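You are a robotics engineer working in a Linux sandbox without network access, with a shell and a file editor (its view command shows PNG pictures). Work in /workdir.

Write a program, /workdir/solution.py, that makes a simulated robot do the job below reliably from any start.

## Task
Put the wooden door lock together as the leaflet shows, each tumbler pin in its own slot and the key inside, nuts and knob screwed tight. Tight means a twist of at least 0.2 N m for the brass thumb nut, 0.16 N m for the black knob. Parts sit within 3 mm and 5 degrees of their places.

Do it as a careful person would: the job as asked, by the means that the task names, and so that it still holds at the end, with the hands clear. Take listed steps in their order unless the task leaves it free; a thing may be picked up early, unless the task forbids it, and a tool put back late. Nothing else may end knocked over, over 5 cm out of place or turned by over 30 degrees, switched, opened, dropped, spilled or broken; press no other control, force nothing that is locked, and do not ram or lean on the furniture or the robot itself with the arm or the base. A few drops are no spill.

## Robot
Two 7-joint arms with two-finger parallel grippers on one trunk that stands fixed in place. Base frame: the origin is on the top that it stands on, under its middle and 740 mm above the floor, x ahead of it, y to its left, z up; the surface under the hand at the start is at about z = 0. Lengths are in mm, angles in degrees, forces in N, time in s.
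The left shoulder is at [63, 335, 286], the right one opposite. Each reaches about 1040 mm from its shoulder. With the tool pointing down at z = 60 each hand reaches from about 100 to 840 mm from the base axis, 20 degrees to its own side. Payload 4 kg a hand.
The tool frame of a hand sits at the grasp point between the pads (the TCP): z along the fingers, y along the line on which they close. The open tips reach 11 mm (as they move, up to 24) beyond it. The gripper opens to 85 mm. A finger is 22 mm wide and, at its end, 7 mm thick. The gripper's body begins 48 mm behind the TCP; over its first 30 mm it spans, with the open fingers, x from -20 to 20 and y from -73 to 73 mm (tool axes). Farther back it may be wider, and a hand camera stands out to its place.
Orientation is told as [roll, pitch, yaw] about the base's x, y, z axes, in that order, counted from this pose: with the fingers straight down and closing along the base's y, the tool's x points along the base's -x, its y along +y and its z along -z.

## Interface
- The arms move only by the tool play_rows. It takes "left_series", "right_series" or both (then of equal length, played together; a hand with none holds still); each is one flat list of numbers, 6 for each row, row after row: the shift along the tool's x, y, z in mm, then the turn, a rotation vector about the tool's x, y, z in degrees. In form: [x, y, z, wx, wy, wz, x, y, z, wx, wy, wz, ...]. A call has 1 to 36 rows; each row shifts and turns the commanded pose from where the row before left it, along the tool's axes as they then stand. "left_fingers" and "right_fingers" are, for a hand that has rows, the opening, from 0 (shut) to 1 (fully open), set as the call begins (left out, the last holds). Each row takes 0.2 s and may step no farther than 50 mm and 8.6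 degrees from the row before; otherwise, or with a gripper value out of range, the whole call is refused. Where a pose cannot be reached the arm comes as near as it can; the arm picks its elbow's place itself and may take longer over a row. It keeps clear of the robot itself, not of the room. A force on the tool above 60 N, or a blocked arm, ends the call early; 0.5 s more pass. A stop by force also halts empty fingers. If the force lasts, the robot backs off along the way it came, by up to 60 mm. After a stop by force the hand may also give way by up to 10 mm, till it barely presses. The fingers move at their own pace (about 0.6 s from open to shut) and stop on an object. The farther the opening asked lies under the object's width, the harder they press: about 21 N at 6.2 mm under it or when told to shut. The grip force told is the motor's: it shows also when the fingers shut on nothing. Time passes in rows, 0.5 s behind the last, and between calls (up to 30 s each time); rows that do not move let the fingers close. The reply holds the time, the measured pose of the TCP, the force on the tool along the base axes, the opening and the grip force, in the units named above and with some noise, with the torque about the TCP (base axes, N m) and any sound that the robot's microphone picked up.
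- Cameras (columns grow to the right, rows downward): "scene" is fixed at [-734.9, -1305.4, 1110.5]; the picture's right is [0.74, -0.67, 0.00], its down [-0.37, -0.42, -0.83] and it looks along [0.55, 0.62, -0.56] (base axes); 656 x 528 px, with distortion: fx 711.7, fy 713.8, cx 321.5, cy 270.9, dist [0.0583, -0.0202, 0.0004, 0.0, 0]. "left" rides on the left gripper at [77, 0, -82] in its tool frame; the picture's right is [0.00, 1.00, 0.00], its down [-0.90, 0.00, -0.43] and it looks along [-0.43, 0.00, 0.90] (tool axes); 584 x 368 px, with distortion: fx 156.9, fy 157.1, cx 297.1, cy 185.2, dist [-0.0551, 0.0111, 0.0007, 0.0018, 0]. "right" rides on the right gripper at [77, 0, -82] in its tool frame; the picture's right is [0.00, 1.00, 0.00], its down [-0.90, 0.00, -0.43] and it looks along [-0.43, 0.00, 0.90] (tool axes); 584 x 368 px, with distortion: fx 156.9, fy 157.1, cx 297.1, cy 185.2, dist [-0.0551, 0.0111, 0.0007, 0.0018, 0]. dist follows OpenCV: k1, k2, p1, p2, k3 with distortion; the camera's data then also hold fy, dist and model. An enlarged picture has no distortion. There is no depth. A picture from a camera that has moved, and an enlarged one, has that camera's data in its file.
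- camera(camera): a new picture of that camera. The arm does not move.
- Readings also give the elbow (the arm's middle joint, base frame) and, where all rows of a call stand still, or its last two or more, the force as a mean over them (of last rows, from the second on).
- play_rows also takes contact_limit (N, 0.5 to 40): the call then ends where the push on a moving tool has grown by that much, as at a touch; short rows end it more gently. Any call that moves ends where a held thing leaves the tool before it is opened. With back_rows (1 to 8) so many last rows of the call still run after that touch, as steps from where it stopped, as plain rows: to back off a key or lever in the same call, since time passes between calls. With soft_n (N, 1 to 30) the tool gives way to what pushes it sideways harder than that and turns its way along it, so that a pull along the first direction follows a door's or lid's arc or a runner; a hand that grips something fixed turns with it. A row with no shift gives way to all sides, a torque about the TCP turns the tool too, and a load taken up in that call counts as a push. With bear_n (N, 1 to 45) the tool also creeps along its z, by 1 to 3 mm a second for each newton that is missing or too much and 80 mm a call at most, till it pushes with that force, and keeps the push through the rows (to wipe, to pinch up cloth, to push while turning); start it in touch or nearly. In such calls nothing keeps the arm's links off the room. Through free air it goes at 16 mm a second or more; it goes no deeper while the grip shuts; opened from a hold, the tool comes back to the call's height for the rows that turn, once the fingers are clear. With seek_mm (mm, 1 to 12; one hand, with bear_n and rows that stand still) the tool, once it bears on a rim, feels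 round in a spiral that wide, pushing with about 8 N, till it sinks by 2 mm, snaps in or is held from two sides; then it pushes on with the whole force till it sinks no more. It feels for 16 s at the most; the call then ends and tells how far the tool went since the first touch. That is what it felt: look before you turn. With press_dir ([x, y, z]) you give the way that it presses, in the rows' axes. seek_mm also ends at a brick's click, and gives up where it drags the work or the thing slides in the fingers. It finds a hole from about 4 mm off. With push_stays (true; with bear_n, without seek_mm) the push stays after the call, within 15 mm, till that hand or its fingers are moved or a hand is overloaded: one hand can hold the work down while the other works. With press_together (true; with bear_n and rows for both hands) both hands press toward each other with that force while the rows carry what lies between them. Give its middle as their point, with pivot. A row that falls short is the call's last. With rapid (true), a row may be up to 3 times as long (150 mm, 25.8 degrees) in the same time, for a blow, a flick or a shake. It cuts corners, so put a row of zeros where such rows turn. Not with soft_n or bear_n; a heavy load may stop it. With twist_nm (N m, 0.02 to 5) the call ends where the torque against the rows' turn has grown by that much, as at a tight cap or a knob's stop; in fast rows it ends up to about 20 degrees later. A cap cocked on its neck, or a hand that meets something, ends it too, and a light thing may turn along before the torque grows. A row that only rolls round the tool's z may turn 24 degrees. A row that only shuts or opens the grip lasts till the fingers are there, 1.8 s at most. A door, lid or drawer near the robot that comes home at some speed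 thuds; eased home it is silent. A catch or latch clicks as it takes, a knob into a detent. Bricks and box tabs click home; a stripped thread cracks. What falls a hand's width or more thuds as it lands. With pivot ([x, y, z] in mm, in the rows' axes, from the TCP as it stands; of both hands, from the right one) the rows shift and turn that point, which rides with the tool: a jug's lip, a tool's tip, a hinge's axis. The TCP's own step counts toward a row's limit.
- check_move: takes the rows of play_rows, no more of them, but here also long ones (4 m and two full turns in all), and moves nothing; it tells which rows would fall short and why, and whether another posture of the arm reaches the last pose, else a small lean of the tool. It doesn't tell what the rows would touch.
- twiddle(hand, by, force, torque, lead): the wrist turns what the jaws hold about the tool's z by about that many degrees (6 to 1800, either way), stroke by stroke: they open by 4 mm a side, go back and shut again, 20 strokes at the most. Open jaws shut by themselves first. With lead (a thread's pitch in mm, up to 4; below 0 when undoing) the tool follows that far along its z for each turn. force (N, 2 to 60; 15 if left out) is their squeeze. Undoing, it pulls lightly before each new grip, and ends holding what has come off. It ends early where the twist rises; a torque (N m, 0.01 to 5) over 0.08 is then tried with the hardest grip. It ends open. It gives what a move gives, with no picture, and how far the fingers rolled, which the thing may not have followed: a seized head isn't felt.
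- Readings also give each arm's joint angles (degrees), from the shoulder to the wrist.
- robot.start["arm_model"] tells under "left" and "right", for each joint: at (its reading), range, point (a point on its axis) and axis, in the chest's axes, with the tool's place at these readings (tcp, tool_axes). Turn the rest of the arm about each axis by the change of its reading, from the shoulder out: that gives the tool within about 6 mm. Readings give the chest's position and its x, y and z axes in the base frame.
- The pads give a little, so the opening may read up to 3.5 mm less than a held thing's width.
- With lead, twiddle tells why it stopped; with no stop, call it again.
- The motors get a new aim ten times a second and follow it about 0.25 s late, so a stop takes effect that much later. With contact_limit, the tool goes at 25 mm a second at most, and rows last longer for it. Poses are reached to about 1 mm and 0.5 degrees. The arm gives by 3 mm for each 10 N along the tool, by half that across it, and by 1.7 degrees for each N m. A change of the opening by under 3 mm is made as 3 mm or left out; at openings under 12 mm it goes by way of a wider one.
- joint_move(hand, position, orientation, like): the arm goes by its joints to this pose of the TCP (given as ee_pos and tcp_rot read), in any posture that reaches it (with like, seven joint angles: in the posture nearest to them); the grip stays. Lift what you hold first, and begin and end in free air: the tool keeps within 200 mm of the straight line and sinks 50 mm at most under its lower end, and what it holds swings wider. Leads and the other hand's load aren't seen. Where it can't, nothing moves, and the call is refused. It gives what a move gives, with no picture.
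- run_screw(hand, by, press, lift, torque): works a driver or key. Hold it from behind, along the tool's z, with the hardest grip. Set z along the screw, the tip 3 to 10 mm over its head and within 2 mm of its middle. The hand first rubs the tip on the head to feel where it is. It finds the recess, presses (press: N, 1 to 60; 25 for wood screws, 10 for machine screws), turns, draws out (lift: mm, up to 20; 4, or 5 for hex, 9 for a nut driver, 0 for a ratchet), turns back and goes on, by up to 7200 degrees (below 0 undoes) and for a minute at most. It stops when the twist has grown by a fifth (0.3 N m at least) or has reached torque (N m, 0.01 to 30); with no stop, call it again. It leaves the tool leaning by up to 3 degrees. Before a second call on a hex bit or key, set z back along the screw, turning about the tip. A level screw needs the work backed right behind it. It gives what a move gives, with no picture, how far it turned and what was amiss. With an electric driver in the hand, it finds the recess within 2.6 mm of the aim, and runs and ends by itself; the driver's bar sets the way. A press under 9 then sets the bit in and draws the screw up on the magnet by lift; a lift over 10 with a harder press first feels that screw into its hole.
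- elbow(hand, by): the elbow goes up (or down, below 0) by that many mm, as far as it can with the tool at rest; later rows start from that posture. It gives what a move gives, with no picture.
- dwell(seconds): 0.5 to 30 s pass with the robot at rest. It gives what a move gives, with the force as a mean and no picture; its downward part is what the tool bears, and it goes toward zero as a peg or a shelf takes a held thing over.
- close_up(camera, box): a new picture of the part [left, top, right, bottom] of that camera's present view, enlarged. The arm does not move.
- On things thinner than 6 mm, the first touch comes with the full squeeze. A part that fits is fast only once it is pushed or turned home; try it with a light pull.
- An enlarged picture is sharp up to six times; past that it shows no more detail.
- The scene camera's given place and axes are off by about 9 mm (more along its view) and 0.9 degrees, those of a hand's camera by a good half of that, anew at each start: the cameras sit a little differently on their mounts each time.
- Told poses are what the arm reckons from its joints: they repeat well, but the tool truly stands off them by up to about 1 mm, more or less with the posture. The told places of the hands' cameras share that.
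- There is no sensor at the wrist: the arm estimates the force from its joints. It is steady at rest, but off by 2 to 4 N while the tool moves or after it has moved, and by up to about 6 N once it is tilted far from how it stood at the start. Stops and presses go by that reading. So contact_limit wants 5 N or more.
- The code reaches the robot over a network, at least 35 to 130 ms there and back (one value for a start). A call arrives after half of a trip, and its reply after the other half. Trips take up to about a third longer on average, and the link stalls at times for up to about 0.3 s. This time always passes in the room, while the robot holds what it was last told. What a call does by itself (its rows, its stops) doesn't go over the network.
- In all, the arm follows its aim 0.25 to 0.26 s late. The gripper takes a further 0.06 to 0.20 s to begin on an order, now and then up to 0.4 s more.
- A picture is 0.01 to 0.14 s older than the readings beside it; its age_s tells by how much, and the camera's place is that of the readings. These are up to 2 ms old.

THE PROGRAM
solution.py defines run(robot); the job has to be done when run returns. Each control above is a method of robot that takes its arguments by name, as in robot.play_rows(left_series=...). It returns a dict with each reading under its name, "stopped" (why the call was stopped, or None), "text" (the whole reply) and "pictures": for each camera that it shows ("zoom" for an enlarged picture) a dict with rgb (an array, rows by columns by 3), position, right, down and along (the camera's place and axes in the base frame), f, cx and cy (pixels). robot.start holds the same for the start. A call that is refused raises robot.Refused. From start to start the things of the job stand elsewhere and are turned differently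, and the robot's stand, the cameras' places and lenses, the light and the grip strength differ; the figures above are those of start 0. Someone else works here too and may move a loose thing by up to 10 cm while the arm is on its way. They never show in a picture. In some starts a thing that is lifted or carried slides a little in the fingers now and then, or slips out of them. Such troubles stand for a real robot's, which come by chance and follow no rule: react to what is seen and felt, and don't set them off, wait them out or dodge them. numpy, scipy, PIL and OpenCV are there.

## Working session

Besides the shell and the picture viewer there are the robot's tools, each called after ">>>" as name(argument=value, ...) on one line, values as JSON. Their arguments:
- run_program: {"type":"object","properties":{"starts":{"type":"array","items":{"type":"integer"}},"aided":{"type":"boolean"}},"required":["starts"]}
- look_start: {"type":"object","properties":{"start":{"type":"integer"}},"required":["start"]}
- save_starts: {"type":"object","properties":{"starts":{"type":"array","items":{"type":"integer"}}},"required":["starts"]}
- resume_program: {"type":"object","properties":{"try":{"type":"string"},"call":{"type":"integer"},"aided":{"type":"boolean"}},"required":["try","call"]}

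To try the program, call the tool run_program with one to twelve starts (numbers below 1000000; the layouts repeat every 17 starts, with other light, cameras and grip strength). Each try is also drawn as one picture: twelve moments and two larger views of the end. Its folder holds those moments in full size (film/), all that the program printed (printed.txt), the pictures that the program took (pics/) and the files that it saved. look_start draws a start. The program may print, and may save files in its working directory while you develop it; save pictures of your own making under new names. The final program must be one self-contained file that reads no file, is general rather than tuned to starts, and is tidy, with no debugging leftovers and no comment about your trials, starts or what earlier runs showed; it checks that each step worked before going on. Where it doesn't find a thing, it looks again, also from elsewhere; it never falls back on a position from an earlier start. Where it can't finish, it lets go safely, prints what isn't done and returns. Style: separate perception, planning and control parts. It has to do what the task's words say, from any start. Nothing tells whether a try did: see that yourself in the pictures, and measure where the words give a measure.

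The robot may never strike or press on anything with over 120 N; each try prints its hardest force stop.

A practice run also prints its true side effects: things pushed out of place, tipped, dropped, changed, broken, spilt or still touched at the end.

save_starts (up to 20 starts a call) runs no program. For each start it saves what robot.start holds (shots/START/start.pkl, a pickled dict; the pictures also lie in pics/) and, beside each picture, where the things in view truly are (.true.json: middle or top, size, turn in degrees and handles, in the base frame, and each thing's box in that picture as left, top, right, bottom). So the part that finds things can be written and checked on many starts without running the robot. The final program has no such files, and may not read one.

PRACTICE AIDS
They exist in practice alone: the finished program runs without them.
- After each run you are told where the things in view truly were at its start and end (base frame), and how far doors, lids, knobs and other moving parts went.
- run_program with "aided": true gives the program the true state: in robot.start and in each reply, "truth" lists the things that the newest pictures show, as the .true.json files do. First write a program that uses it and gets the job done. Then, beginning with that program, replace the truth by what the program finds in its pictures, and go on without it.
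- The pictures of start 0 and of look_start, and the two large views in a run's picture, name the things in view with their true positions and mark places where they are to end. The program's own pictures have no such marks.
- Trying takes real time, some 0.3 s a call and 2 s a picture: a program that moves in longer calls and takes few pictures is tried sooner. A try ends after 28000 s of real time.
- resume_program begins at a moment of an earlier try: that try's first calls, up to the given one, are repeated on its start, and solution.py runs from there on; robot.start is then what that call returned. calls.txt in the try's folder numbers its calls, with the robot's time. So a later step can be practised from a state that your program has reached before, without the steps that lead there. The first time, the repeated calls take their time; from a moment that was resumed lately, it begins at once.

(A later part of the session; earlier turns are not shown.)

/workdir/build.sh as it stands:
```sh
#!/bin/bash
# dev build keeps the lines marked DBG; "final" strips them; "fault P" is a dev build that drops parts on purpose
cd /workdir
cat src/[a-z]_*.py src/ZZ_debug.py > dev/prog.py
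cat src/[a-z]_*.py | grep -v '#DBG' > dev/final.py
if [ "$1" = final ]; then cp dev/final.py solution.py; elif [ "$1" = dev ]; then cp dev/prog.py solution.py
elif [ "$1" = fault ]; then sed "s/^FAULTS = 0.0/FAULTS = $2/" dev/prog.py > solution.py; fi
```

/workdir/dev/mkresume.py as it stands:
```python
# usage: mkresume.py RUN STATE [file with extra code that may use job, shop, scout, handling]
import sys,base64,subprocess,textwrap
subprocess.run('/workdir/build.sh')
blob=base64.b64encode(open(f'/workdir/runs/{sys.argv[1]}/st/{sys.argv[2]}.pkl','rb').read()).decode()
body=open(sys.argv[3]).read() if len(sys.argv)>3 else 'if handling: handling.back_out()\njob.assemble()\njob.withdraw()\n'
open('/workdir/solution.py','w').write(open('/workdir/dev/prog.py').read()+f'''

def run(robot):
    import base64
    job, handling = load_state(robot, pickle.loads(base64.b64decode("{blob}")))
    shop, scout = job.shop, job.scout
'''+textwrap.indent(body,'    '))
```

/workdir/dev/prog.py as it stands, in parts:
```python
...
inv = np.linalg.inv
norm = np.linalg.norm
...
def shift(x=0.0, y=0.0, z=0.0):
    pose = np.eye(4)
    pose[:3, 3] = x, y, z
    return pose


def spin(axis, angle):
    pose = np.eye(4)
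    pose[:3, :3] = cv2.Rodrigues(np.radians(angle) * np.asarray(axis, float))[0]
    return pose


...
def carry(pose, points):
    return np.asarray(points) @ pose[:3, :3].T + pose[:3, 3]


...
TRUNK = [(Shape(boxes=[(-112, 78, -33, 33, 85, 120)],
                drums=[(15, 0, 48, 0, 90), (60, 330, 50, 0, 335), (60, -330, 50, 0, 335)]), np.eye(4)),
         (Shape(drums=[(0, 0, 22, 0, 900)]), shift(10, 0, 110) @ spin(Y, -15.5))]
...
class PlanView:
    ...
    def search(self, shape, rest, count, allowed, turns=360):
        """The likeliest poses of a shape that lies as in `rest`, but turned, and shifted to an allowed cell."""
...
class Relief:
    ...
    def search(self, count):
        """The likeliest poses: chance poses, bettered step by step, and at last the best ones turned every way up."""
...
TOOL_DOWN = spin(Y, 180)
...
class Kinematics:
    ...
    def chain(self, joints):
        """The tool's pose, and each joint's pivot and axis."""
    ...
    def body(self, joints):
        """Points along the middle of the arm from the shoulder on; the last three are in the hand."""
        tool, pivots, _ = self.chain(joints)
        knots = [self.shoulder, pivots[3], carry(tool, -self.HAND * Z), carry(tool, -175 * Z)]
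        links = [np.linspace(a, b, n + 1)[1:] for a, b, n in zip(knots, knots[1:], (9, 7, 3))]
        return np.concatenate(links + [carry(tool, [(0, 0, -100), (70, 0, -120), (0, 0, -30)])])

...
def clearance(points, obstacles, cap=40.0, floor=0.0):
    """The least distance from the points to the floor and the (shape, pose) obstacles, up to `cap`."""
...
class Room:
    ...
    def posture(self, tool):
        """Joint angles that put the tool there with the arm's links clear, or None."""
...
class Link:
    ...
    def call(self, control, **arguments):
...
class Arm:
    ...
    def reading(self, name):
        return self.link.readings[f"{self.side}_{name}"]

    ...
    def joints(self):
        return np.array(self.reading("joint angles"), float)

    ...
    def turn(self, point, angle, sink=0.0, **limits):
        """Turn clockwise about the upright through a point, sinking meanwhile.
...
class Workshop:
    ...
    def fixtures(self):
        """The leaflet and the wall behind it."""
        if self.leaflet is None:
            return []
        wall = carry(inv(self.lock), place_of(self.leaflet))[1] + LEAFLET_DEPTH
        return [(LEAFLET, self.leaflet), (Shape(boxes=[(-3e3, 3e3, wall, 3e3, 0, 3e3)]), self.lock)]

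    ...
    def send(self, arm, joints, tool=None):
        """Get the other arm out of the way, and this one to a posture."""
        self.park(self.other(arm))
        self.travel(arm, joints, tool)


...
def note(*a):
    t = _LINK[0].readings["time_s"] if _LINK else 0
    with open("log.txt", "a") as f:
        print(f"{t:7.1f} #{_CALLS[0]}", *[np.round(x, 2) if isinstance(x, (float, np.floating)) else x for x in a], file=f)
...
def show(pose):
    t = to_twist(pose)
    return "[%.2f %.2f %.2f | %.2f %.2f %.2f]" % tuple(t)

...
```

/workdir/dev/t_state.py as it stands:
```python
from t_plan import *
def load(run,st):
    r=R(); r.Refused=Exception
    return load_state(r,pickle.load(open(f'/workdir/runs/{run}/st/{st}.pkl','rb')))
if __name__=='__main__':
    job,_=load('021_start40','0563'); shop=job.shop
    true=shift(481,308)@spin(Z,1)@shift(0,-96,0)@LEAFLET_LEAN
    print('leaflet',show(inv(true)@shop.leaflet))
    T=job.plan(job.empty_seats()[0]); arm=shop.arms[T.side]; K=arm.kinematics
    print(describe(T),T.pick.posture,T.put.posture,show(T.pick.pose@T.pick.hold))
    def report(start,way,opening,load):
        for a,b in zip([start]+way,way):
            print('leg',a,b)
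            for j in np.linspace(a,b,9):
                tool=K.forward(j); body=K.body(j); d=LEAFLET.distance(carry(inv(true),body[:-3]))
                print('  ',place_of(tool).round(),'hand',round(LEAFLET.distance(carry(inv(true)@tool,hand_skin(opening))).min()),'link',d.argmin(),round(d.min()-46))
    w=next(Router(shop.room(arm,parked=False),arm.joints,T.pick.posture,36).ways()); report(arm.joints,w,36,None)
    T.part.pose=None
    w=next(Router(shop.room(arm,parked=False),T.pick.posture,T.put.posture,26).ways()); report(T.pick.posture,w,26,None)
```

View /workdir/runs/041_start107/film.png

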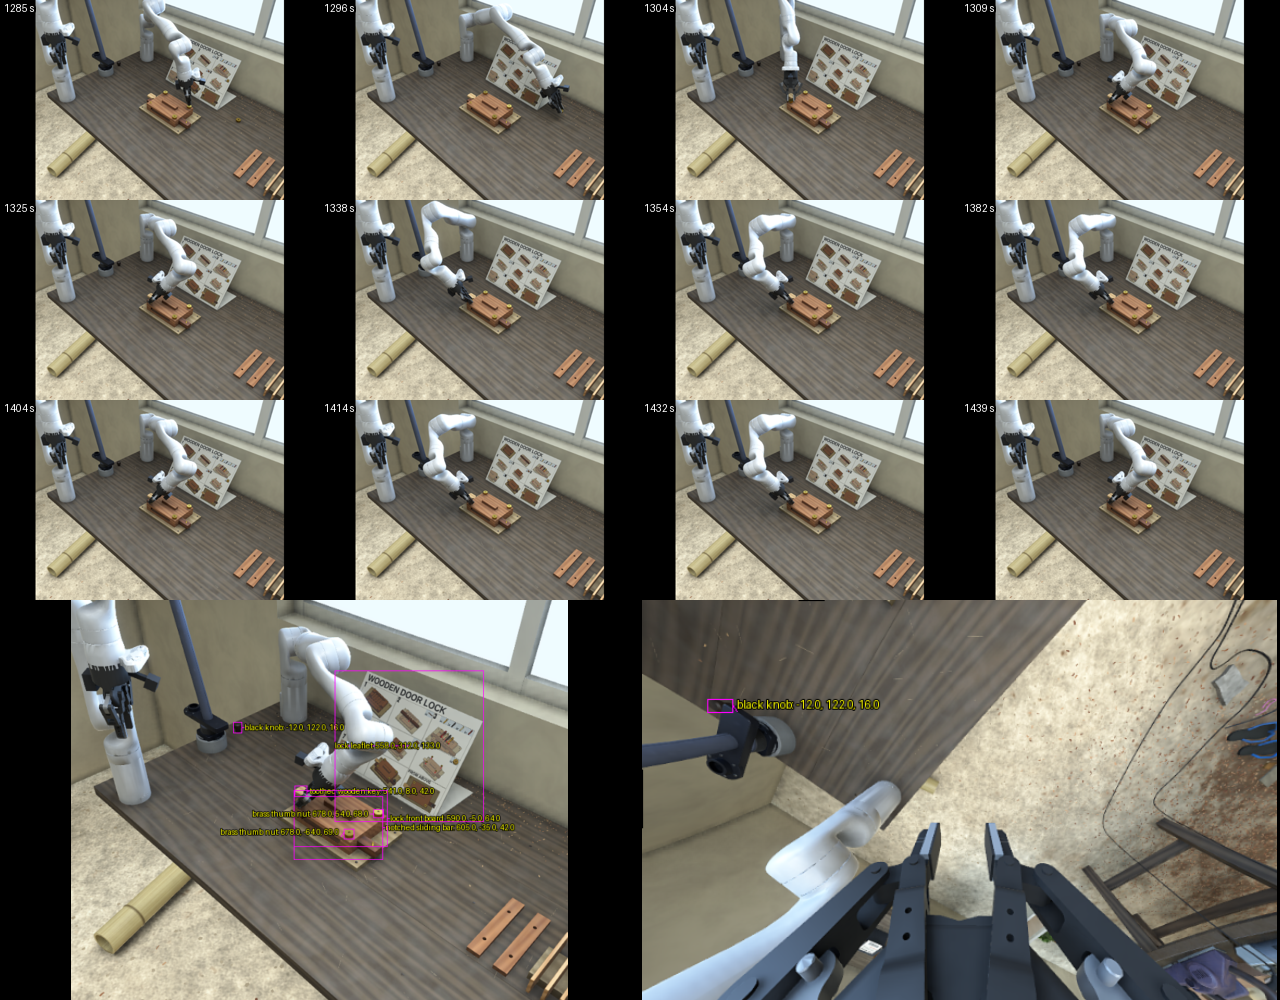

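```bash
cd /workdir; grep -l "blocked" runs/0[23]*/log.txt | while read f; do echo $f $(grep -o "blocked ([^)]*)" $f | sort | uniq -c | tr '\n' ' '); done; echo; grep -hE "PLAN (nut|knob)" runs/03[2-8]*/log.txt | grep -v relay | sed -E 's/np.float64\(([0-9.]*)\)/\1/' | awk '{print $4, $7, $11, $12}' | sort | uniq -c | sort -k2,2 -k3,3n
```

```text
runs/021_start50/log.txt
runs/038_start107/log.txt 5 blocked (upper arm on something outside)

     26 knob 0.0 [120, 120])
      2 knob 0.01 [120, 120])
      1 knob 12.0 [108, 120])
      2 knob 12.0 [120, 108])
      6 knob 12.0 [60, 72])
      2 knob 25.0 [120, 96])
      2 knob 25.0 [60, 60])
    100 nut 0.0 [120, 120])
      6 nut 0.01 [120, 120])
      1 nut 12.0 [120, 108])
      9 nut 12.0 [84, 84])
     24 nut 12.0 [120, 120])
      1 nut 25.0 [108, 96])
      5 nut 25.0 [120, 120])
      1 nut 35.0 [120, 120])
```

```bash
cd /workdir/dev; cat > t_elbow.py <<'EOF'
from t_state import *
import os,re
rows=[]
for run in sorted(glob.glob('/workdir/runs/03[4-8]*')):
    if not os.path.exists(run+'/log.txt'): continue
    plans=[(int(l.split()[1][1:]),l) for l in open(run+'/log.txt') if ' PLAN ' in l]
    for f in sorted(glob.glob(run+'/st/*.pkl')):
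        n=int(os.path.basename(f)[:4]); prev=[l for c,l in plans if c<n]
        if not prev or not re.search('PLAN (nut|knob)',prev[-1]) or 'relay' in prev[-1] or f.endswith('h.pkl'): continue
        job,_=load(os.path.basename(run),os.path.basename(f)[:-4]); shop=job.shop
        w=prev[-1].split(); arm=shop.arms[w[4]]; K=arm.kinematics
        e=K.chain(arm.joints)[1][3]; wr=carry(arm.tool,-K.HAND*Z); way=(wr-K.shoulder)/norm(wr-K.shoulder)
        up=Z-way*way[2]; up/=norm(up); r=e-K.shoulder; r-=way*(r@way)
        sw=np.degrees(np.arctan2(np.cross(up,r)@way,up@r))
        rows.append((abs(sw),os.path.basename(run),n,w[3],w[4],w[6],round(sw),round(norm(r)),e.round(),round(clearance(K.body(arm.joints)[4:-3],shop.fixtures()+TRUNK,400,-1e3)-46),arm.joints.round()))
rows.sort(key=lambda r:-r[0])
print(len(rows))
for r in rows[:45]: print(*r[1:])
EOF
python t_elbow.py
```

```text
136
037_start95 554 nut right 0.0 87 314 [ 402. -521.  440.] 126 [ -27.   69. -108.  136.   64.   87.   -9.]
037_start102 1298 knob right 0.0 83 314 [ 214. -680.  462.] 124 [ -64.   66. -106.  132.   61.   85.  -13.]
038_start113 799 nut right 0.0 82 304 [ 314. -629.  437.] 126 [-48.  70. -99. 120.  68.  88.  -0.]
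038_start111 629 nut right 0.0 81 314 [ 389. -521.  465.] 123 [ -28.   66. -104.  136.   63.   82.   -6.]
037_start102 895 nut right 0.0 80 304 [ 310. -627.  448.] 125 [-48.  68. -98. 120.  68.  85.  -0.]
038_start115 3176 nut right 0.0 80 308 [ 444. -373.  453.] 124 [ -4.  68. -99. 124.  67.  84.  -3.]
037_start92 978 nut right 0.0 80 312 [ 429. -430.  463.] 123 [ -13.   66. -101.  129.   65.   83.    1.]
037_start101 1061 nut right 0.0 79 307 [ 444. -287.  453.] 124 [  8.  67. -98. 123.  67.  84.   0.]
037_start98 728 nut right 0.0 78 303 [ 349. -587.  453.] 124 [-40.  68. -96. 119.  67.  84.   8.]
038_start104 724 nut right 0.0 77 301 [ 382. -540.  458.] 124 [-31.  67. -95. 117.  67.  84.   2.]
037_start101 829 nut right 0.0 77 309 [ 375. -542.  469.] 123 [-32.  65. -98. 126.  66.  81.  -7.]
037_start92 825 nut right 0.0 77 304 [ 304. -624.  462.] 123 [-48.  66. -95. 120.  67.  83.   1.]
038_start115 2268 nut right 0.0 76 302 [ 347. -582.  463.] 124 [-40.  66. -94. 118.  66.  83.   9.]
038_start109 813 nut right 0.0 75 304 [ 299. -624.  469.] 123 [-49.  65. -94. 120.  66.  81.   3.]
034_start68 851 nut right 0.0 74 304 [ 299. -622.  473.] 123 [-49.  64. -94. 120.  66.  81.   2.]
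037_start96 393 nut right 0.0 74 294 [ 415. -464.  468.] 123 [-19.  65. -91. 112.  66.  82.  11.]
034_start70 745 nut right 0.0 72 301 [ 372. -537.  479.] 122 [-32.  64. -92. 117.  65.  80.   4.]
038_start105 844 nut right 0.0 72 301 [ 370. -537.  482.] 122 [-32.  63. -91. 117.  65.  79.   4.]
038_start114 765 nut right 0.0 71 301 [ 368. -537.  485.] 122 [-32.  63. -91. 117.  65.  79.   4.]
037_start97 748 nut right 0.0 70 301 [ 365. -536.  489.] 121 [-32.  62. -90. 118.  65.  78.   5.]
038_start115 3501 knob right 0.0 70 314 [ 238. -627.  525.] 119 [-57.  56. -99. 133.  59.  73.  -2.]
037_start95 706 nut right 0.0 69 301 [ 362. -534.  496.] 121 [-32.  61. -90. 118.  64.  76.   5.]
037_start97 421 nut right 0.0 68 277 [ 431. -362.  481.] 122 [ -3.  63. -84. 102.  64.  80.  23.]
034_start79 822 nut right 0.0 68 304 [ 286. -611.  502.] 120 [-49.  60. -90. 120.  63.  75.   6.]
037_start92 405 nut right 0.0 68 294 [ 402. -461.  493.] 121 [-19.  61. -87. 112.  64.  77.  13.]
038_start105 1264 nut left 0.0 68 277 [-23. -32. 484.] 4 [105.  61.  88. 105. -62.  81. -15.]
038_start115 486 nut right 0.0 67 287 [ 418. -408.  493.] 121 [-10.  61. -84. 107.  64.  77.  10.]
037_start102 412 nut right 0.0 67 294 [ 399. -459.  500.] 121 [-19.  60. -86. 112.  64.  76.  13.]
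037_start103 436 nut right 0.0 66 207 [ 439. -253.  453.] 124 [ 13.  67. -74.  69.  63.  84.  40.]
038_start108 540 nut left 0.0 66 244 [199. -21. 471.] 123 [ 70.  63.  81.  88. -62.  83. -28.]
034_start70 901 nut right 0.0 66 301 [ 417. -324.  510.] 120 [  3.  59. -87. 117.  63.  74.   2.]
038_start112 819 nut right 0.0 65 301 [ 354. -530.  511.] 120 [-32.  58. -87. 117.  62.  74.   8.]
038_start104 877 nut right 0.0 65 301 [ 415. -325.  512.] 120 [  3.  58. -86. 117.  62.  73.   3.]
037_start99 775 nut right 0.0 65 301 [ 354. -528.  513.] 120 [-32.  58. -87. 117.  62.  73.   7.]
034_start68 424 nut right 0.0 65 294 [ 394. -457.  509.] 120 [-19.  59. -84. 112.  62.  74.  15.]
038_start106 454 nut left 0.0 64 279 [107. -31. 498.] 113 [ 84.  59.  86. 106. -61.  78. -11.]
038_start109 1024 nut right 0.0 64 312 [ 385. -434.  532.] 119 [-16.  55. -91. 129.  61.  69.   9.]
038_start106 608 nut right 0.0 64 211 [ 442. -347.  462.] 124 [ -1.  66. -73.  71.  62.  83.  38.]
037_start99 437 nut left 0.0 64 248 [ 95. -40. 483.] 99 [ 86.  61.  80.  90. -61.  81. -28.]
034_start70 418 nut left 0.0 64 248 [ 94. -40. 483.] 99 [ 86.  61.  80.  90. -61.  81. -29.]
038_start114 439 nut right 0.0 63 278 [ 420. -358.  502.] 121 [ -3.  60. -80. 102.  62.  76.  24.]
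038_start108 1001 nut left 0.0 63 202 [191. -30. 461.] 124 [ 72.  65.  74.  70. -61.  85. -34.]
038_start112 1023 nut right 0.0 63 301 [ 408. -328.  523.] 119 [  2.  57. -85. 117.  61.  71.   5.]
034_start73 437 nut left 0.0 63 244 [201. -13. 484.] 122 [ 69.  61.  78.  88. -60.  81. -29.]
034_start76 403 nut right 0.0 62 207 [ 432. -250.  465.] 123 [ 14.  66. -70.  69.  60.  82.  41.]
```

```bash
cd /workdir; cat > dev/body_el.py <<'EOF'
def swivel(arm):
    K = arm.kinematics
    e = K.chain(arm.joints)[1][3]; wr = carry(arm.tool, -K.HAND * Z); way = (wr - K.shoulder) / norm(wr - K.shoulder)
    up = Z - way * way[2]; up /= norm(up); r = e - K.shoulder; r -= way * (r @ way)
    return round(np.degrees(np.arctan2(np.cross(up, r) @ way, up @ r)))
def say(tag, arm):
    note(tag, "sw", swivel(arm), arm.joints.round(), show(inv(arm.aim) @ arm.tool), arm.reading("ft_torque"), arm.reading("wrist_force"))
arm = shop.arms["left"]
for point in ((502, -64, 150), (400, 100, 150)):
    point = np.array(point, float)
    room = shop.room(arm)
    tool = min((shift(*point) @ spin(Z, yaw) @ TOOL_DOWN for yaw in range(0, 360, 10)), key=lambda t: abs(room.posture(t)[6]) if room.posture(t) is not None else 999)
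    shop.send(arm, room.posture(tool), tool)
    say("START", arm)
    arm.turn(point, 120); say("  fwd", arm)
    for k in range(3):
        for _ in range(5):
            arm.turn(point, -48); say("    -48", arm)
        for _ in range(5):
            arm.turn(point, 48); say("    +48", arm)
        if abs(swivel(arm)) > 45: break
    for k in range(3):
        arm.turn(point, -240); say("  back", arm)
        r = shop.link.call("elbow", hand="left", by=300); say("  ELBOW", arm); note(r["stopped"], [l for l in r["text"].split("\n") if ":" not in l[:22]])
        arm.turn(point, 240); say("  fwd", arm)
    for k in range(2):
        arm.turn(point, -240); say("  back", arm)
        arm.turn(point, 240); say("  fwd", arm)
        r = shop.link.call("elbow", hand="left", by=300); say("  ELBOW", arm)
EOF
python dev/mkresume.py 038_start107 0859 dev/body_el.py
```

```text
(no output)
```

>>> resume_program(try="038_start107", call=859, aided=true)

```text
start 107: the program ran to its end; ended at 1433 s after 54 calls; force stops 0; side effects: none; picture: runs/042_start107/film.png
truly, at the start (base frame, mm): notched sliding bar middle [149.0, 89.0, 18.0], turned 90.0 degrees; red tumbler pin middle [299.0, 38.0, 12.0], turned -176.0 degrees; cream tumbler pin middle [222.0, -42.0, 12.0], turned -23.0 degrees; black tumbler pin middle [384.0, -185.0, 12.0], turned 50.0 degrees; yellow tumbler pin middle [296.0, 134.0, 12.0], turned -24.0 degrees; toothed wooden key middle [379.0, 18.0, 6.0], turned 98.0 degrees; lock front board middle [926.0, -122.0, 15.0], turned -6.0 degrees; brass thumb nut middle [625.0, 109.0, 7.0], turned -5.0 degrees; brass thumb nut middle [896.0, 213.0, 7.0], turned -31.0 degrees; brass thumb nut middle [559.0, 143.0, 7.0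], turned -67.0 degrees; brass thumb nut middle [638.0, -153.0, 7.0], turned 159.0 degrees; black knob middle [-12.0, 122.0, 16.0], turned 67.0 degrees; lock leaflet middle [558.0, 312.0, 133.0], turned -2.0 degrees
truly, at the end (base frame, mm): notched sliding bar middle [605.0, -35.0, 42.0], turned 0.0 degrees; toothed wooden key middle [541.0, 8.0, 42.0], turned 0.0 degrees; lock front board middle [590.0, -5.0, 64.0], turned 0.0 degrees; brass thumb nut middle [678.0, 54.0, 68.0], turned 30.0 degrees; brass thumb nut middle [896.0, 213.0, 7.0], turned -31.0 degrees; brass thumb nut middle [502.0, 54.0, 69.0], turned -97.0 degrees; brass thumb nut middle [678.0, -64.0, 69.0], turned 149.0 degrees; black knob middle [-12.0, 122.0, 16.0], turned 67.0 degrees; lock leaflet middle [558.0, 312.0, 133.0], turned -2.0 degrees
```

```bash
cd /workdir && cat runs/042_start107/log.txt | tail -80 && cat dev/body_el.py && wc -l src/*.py && ls runs | tail -20
```

```text
 1288.6 #860 START sw -3 [41. 46. -2. 67.  1. 67. -2.] [0.15 -0.13 0.00 | 0.10 0.20 0.10] [0.0, -0.02, -0.01] [0.2, 0.2, 0.3]
 1291.0 #861   fwd sw -61 [ 16.  63. -69.  65.  56.  84.  86.] [-0.60 -0.11 0.10 | 0.10 0.10 -0.10] [-0.15, -0.09, -0.01] [-0.2, 0.6, 0.4]
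 1292.2 #862     -48 sw -31 [ 25.  51. -37.  66.  30.  72.  52.] [-0.13 -0.06 0.10 | -0.10 0.10 -0.20] [-0.23, -0.31, 0.04] [-1.7, 0.6, 0.5]
 1293.5 #863     -48 sw -4 [40. 46. -2. 66.  2. 68. 21.] [0.32 0.27 -0.50 | -0.20 -0.10 -0.00] [-0.01, 0.02, -0.13] [0.4, -0.3, 1.3]
 1294.7 #864     -48 sw 23 [ 57.  48.  32.  68. -25.  71. -10.] [-0.32 -0.01 0.40 | -0.30 -0.10 -0.30] [-0.04, -0.08, 0.02] [0.0, -0.8, 1.2]
 1295.8 #865     -48 sw 53 [ 69.  58.  66.  68. -51.  82. -43.] [0.50 -0.04 -0.20 | -0.30 0.00 -0.40] [-0.15, -0.14, 0.06] [-0.5, 0.6, 1.9]
 1297.2 #866     -48 sw 65 [ 71.  63.  77.  68. -60.  89. -87.] [0.61 -0.01 0.50 | 0.00 0.20 -0.20] [-0.16, -0.13, 0.03] [-0.4, 0.3, 0.5]
 1298.4 #867     +48 sw 34 [ 62.  51.  45.  68. -35.  74. -51.] [-0.17 -0.11 -0.20 | -0.10 -0.00 0.10] [-0.13, -0.22, -0.15] [-1.1, 0.1, 1.1]
 1299.6 #868     +48 sw 6 [ 46.  46.  10.  67.  -8.  68. -20.] [0.43 -0.33 0.40 | 0.00 -0.10 0.20] [0.06, -0.12, -0.02] [-0.6, -0.9, 0.7]
 1301.0 #869     +48 sw -21 [ 30.  49. -25.  66.  20.  70.  10.] [0.22 -0.23 -0.40 | -0.20 -0.10 0.20] [-0.11, -0.08, -0.06] [-0.6, -0.3, 1.6]
 1302.1 #870     +48 sw -49 [ 18.  58. -58.  66.  47.  79.  42.] [-0.48 -0.13 -0.30 | 0.20 0.00 0.30] [0.16, -0.23, 0.06] [-1.3, -1.7, 0.4]
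 1303.7 #871     +48 sw -59 [ 16.  62. -68.  65.  56.  84.  86.] [-0.19 -0.07 -0.90 | 0.00 -0.00 0.00] [-0.17, 0.1, -0.13] [0.9, 0.0, 0.6]
 1307.7 #872   back sw 51 [ 68.  57.  63.  68. -49.  82. -92.] [-0.13 -0.18 -0.80 | -0.10 0.00 -0.40] [-0.05, -0.18, -0.06] [-1.3, -0.1, 1.4]
 1310.0 #873   ELBOW sw 11 [  50.   46.   17.   67.  -13.   69. -113.] [0.38 0.44 -0.10 | -0.00 -0.00 -0.10] [0.08, -0.2, -0.02] [-1.7, -0.9, 0.1]
 1310.0 #873 None ['left hand out of reach, approached as far as the arm can: row 1']
 1314.3 #874   fwd sw -59 [ 16.  62. -68.  65.  56.  84.  87.] [-0.63 -0.02 -0.10 | -0.10 -0.00 0.30] [-0.27, 0.03, -0.05] [-0.1, 0.3, 1.3]
 1318.3 #875   back sw 50 [ 68.  57.  63.  68. -49.  81. -92.] [0.17 0.38 -0.70 | -0.10 -0.10 -0.30] [0.06, 0.12, 0.06] [0.4, -0.9, 1.2]
 1320.7 #876   ELBOW sw 9 [  48.   46.   14.   67.  -11.   68. -114.] [0.52 0.62 -0.10 | -0.10 -0.10 -0.00] [-0.26, 0.06, -0.13] [0.3, 0.5, 0.5]
 1320.7 #876 None ['left hand out of reach, approached as far as the arm can: row 1']
 1324.9 #877   fwd sw -63 [ 15.  64. -72.  65.  59.  86.  85.] [-0.48 0.15 -0.50 | -0.00 0.10 0.10] [0.0, -0.07, 0.02] [-0.1, -0.2, -0.2]
 1328.8 #878   back sw 48 [ 68.  56.  61.  68. -47.  80. -93.] [0.05 -0.31 -0.50 | -0.20 0.00 -0.10] [-0.05, -0.2, -0.15] [-1.4, 0.0, -0.1]
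 1330.9 #879   ELBOW sw 15 [  52.   46.   22.   68.  -17.   69. -110.] [0.21 0.06 -0.40 | -0.10 -0.10 0.20] [-0.05, 0.02, -0.14] [-0.6, -0.2, 1.4]
 1330.9 #879 None ['left hand out of reach, approached as far as the arm can: row 1']
 1335.8 #880   fwd sw -59 [ 16.  62. -68.  65.  55.  84.  86.] [0.10 -0.28 0.50 | 0.10 -0.00 -0.10] [-0.13, 0.06, -0.08] [0.7, 0.5, 1.8]
 1340.5 #881   back sw 51 [ 69.  57.  64.  68. -50.  82. -91.] [0.64 0.19 -0.30 | -0.10 -0.10 -0.20] [-0.08, -0.04, 0.06] [0.1, -0.3, 0.7]
 1345.2 #882   fwd sw -54 [ 17.  60. -63.  65.  51.  81.  88.] [0.28 0.10 0.30 | 0.10 -0.00 -0.30] [-0.03, 0.1, 0.05] [0.3, -0.2, -0.3]
 1347.8 #883   ELBOW sw -7 [ 38.  46.  -8.  67.   6.  68. 114.] [0.73 -0.26 0.20 | 0.20 -0.00 -0.20] [-0.16, -0.13, -0.09] [-0.5, 0.0, 0.7]
 1352.8 #884   back sw 56 [ 70.  59.  69.  68. -54.  84. -89.] [0.63 0.09 -0.40 | -0.20 -0.00 -0.00] [-0.31, -0.04, -0.05] [-1.2, 1.6, 0.8]
 1356.9 #885   fwd sw -48 [ 18.  58. -57.  65.  46.  79.  91.] [-0.69 -0.15 -0.60 | 0.10 -0.00 -0.10] [0.11, 0.02, -0.02] [0.5, -0.9, 0.9]
 1359.0 #886   ELBOW sw -17 [ 32.  47. -19.  66.  15.  69. 109.] [-0.23 0.34 -0.30 | 0.10 -0.10 0.00] [0.05, -0.19, 0.01] [-0.3, -0.4, 0.7]
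 1365.7 #887 START sw -1 [ 34.  25.  -0. 107.   0.  49.  -4.] [0.61 -0.35 -0.60 | -0.10 -0.00 0.20] [-0.02, -0.1, -0.11] [-0.1, -0.4, 0.6]
 1368.3 #888   fwd sw -62 [-11.  56. -84. 105.  58.  76.  61.] [0.92 -0.39 0.10 | 0.00 0.10 -0.20] [-0.34, -0.34, 0.01] [-1.6, 1.8, 1.5]
 1370.2 #889     -48 sw -31 [ -2.  36. -54. 106.  35.  56.  35.] [-0.60 0.54 -0.20 | 0.30 -0.10 0.10] [0.11, -0.16, 0.05] [-0.7, -1.0, 1.6]
 1371.3 #890     -48 sw -10 [ 21.  26. -18. 106.  11.  49.   9.] [-0.15 -0.98 -0.10 | 0.10 -0.20 -0.30] [-0.14, -0.32, 0.04] [-1.6, 0.2, 0.4]
 1372.5 #891     -48 sw 7 [ 47.  25.  17. 108.  -9.  49. -19.] [-0.06 0.41 0.00 | 0.10 0.10 -0.20] [-0.33, -0.13, -0.19] [-0.3, 1.5, 1.3]
 1373.7 #892     -48 sw 27 [ 71.  32.  53. 109. -31.  55. -45.] [-0.63 0.10 -0.40 | -0.30 -0.10 -0.00] [-0.09, 0.15, -0.14] [0.3, 0.4, 0.8]
 1375.0 #893     -48 sw 38 [ 78.  38.  68. 109. -41.  62. -83.] [-0.10 -0.30 0.10 | -0.10 -0.00 -0.00] [0.01, -0.02, 0.01] [0.2, -0.1, 1.5]
 1376.2 #894     +48 sw 14 [ 57.  27.  32. 108. -18.  50. -58.] [0.27 -0.30 0.40 | -0.10 -0.00 0.30] [-0.18, -0.02, -0.06] [0.1, 1.0, 1.0]
 1377.3 #895     +48 sw -3 [ 32.  25.  -3. 107.   2.  49. -29.] [-0.05 -0.50 -0.20 | -0.10 -0.10 0.30] [-0.11, -0.37, -0.09] [-1.4, 0.0, 1.1]
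 1378.6 #896     +48 sw -21 [  7.  30. -39. 106.  24.  52.  -2.] [0.34 -0.13 0.40 | -0.10 -0.00 0.30] [0.03, 0.06, 0.02] [-0.7, -0.5, 1.6]
 1379.8 #897     +48 sw -34 [ -3.  37. -57. 106.  37.  58.  33.] [-0.84 -0.13 0.10 | 0.10 -0.00 0.00] [-0.01, -0.18, 0.02] [-1.3, -0.7, 1.3]
 1381.0 #898     +48 sw -53 [-10.  50. -77. 106.  52.  70.  67.] [0.10 -0.17 0.00 | 0.20 0.10 -0.10] [-0.29, 0.07, -0.02] [1.0, 1.9, 0.5]
 1384.8 #899   back sw 58 [ 83.  51.  85. 109. -53.  74. -71.] [-0.80 -0.30 0.60 | -0.10 0.20 0.00] [-0.13, -0.06, 0.23] [0.1, 0.7, 0.3]
 1387.5 #900   ELBOW sw 12 [  54.   26.   28.  108.  -16.   50. -108.] [0.00 -0.30 0.70 | -0.00 -0.00 -0.20] [-0.19, -0.03, -0.04] [-0.5, 0.7, 1.0]
 1387.5 #900 None ['left hand out of reach, approached as far as the arm can: row 1']
 1391.3 #901   fwd sw -65 [-12.  58. -86. 106.  59.  78.  60.] [-0.52 -0.30 0.00 | 0.30 0.20 0.10] [-0.13, 0.01, -0.04] [-0.3, 0.2, 1.0]
 1394.9 #902   back sw 66 [ 83.  56.  92. 109. -57.  81. -67.] [0.20 0.30 -0.10 | -0.10 0.00 -0.20] [-0.15, -0.4, -0.12] [-1.8, 0.3, 1.4]
 1397.6 #903   ELBOW sw 14 [  57.   27.   32.  108.  -18.   50. -106.] [0.20 0.00 0.20 | 0.00 0.10 -0.10] [-0.07, -0.12, -0.11] [-0.4, -0.2, 1.3]
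 1397.6 #903 None ['left hand out of reach, approached as far as the arm can: row 1']
 1401.6 #904   fwd sw -63 [-11.  56. -84. 105.  58.  77.  62.] [-0.27 0.07 0.50 | -0.00 0.20 0.30] [-0.36, -0.2, 0.03] [-0.3, 0.7, 1.4]
 1405.0 #905   back sw 68 [ 83.  58.  93. 109. -59.  83. -66.] [-1.20 0.30 -0.60 | -0.30 0.00 -0.20] [-0.04, -0.26, -0.01] [-0.8, 0.6, 1.5]
 1407.8 #906   ELBOW sw 14 [  56.   26.   31.  108.  -18.   50. -106.] [0.10 0.10 0.10 | -0.00 -0.10 -0.10] [0.07, 0.02, -0.05] [-0.7, -0.9, 1.1]
 1407.8 #906 None ['left hand out of reach, approached as far as the arm can: row 1']
 1411.8 #907   fwd sw -68 [-11.  59. -88. 106.  61.  80.  59.] [0.00 -0.00 0.90 | 0.20 -0.10 0.00] [-0.21, -0.17, 0.04] [-0.2, 0.3, 0.7]
 1415.3 #908   back sw 63 [ 83.  55.  90. 109. -56.  79. -68.] [-0.40 0.00 0.00 | -0.20 -0.00 -0.00] [-0.2, -0.18, -0.08] [-0.4, 0.9, 1.1]
 1418.8 #909   fwd sw -68 [-11.  59. -88. 105.  61.  80.  59.] [-1.08 -0.74 0.30 | 0.20 0.10 -0.10] [-0.16, -0.17, 0.1] [-0.4, 0.5, 1.4]
 1421.7 #910   ELBOW sw -12 [ 17.  27. -24. 106.  14.  49. 103.] [-0.39 0.47 0.60 | 0.10 -0.10 0.00] [-0.49, -0.05, -0.05] [-0.1, 1.8, 0.7]
 1425.6 #911   back sw 63 [ 83.  54.  90. 109. -56.  79. -68.] [-0.30 0.20 -0.40 | -0.20 -0.10 -0.40] [-0.29, -0.1, -0.07] [-0.6, 1.0, 0.7]
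 1429.8 #912   fwd sw -68 [-11.  59. -88. 105.  60.  80.  59.] [0.69 0.40 0.40 | -0.10 -0.00 0.00] [0.12, 0.0, 0.06] [0.7, -0.2, 0.4]
 1432.7 #913   ELBOW sw -13 [ 17.  27. -24. 106.  14.  50. 103.] [0.69 0.40 0.00 | -0.10 -0.00 0.00] [0.02, -0.05, -0.02] [0.5, 0.1, 0.2]
def swivel(arm):
    K = arm.kinematics
    e = K.chain(arm.joints)[1][3]; wr = carry(arm.tool, -K.HAND * Z); way = (wr - K.shoulder) / norm(wr - K.shoulder)
    up = Z - way * way[2]; up /= norm(up); r = e - K.shoulder; r -= way * (r @ way)
    return round(np.degrees(np.arctan2(np.cross(up, r) @ way, up @ r)))
def say(tag, arm):
    note(tag, "sw", swivel(arm), arm.joints.round(), show(inv(arm.aim) @ arm.tool), arm.reading("ft_torque"), arm.reading("wrist_force"))
arm = shop.arms["left"]
for point in ((502, -64, 150), (400, 100, 150)):
    point = np.array(point, float)
    room = shop.room(arm)
    tool = min((shift(*point) @ spin(Z, yaw) @ TOOL_DOWN for yaw in range(0, 360, 10)), key=lambda t: abs(room.posture(t)[6]) if room.posture(t) is not None else 999)
    shop.send(arm, room.posture(tool), tool)
    say("START", arm)
    arm.turn(point, 120); say("  fwd", arm)
    for k in range(3):
        for _ in range(5):
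            arm.turn(point, -48); say("    -48", arm)
        for _ in range(5):
            arm.turn(point, 48); say("    +48", arm)
        if abs(swivel(arm)) > 45: break
    for k in range(3):
        arm.turn(point, -240); say("  back", arm)
        r = shop.link.call("elbow", hand="left", by=300); say("  ELBOW", arm); note(r["stopped"], [l for l in r["text"].split("\n") if ":" not in l[:22]])
        arm.turn(point, 240); say("  fwd", arm)
    for k in range(2):
        arm.turn(point, -240); say("  back", arm)
        arm.turn(point, 240); say("  fwd", arm)
        r = shop.link.call("elbow", hand="left", by=300); say("  ELBOW", arm)
    93 src/ZZ_debug.py
   404 src/a_models.py
   683 src/b_perception.py
   523 src/c_planning.py
   260 src/d_control.py
   671 src/e_job.py
  2634 total
037_start96
037_start97
037_start98
037_start99
038_start104
038_start105
038_start106
038_start107
038_start108
038_start109
038_start110
038_start111
038_start112
038_start113
038_start114
038_start115
039_start107
040_start107
041_start107
042_start107
```

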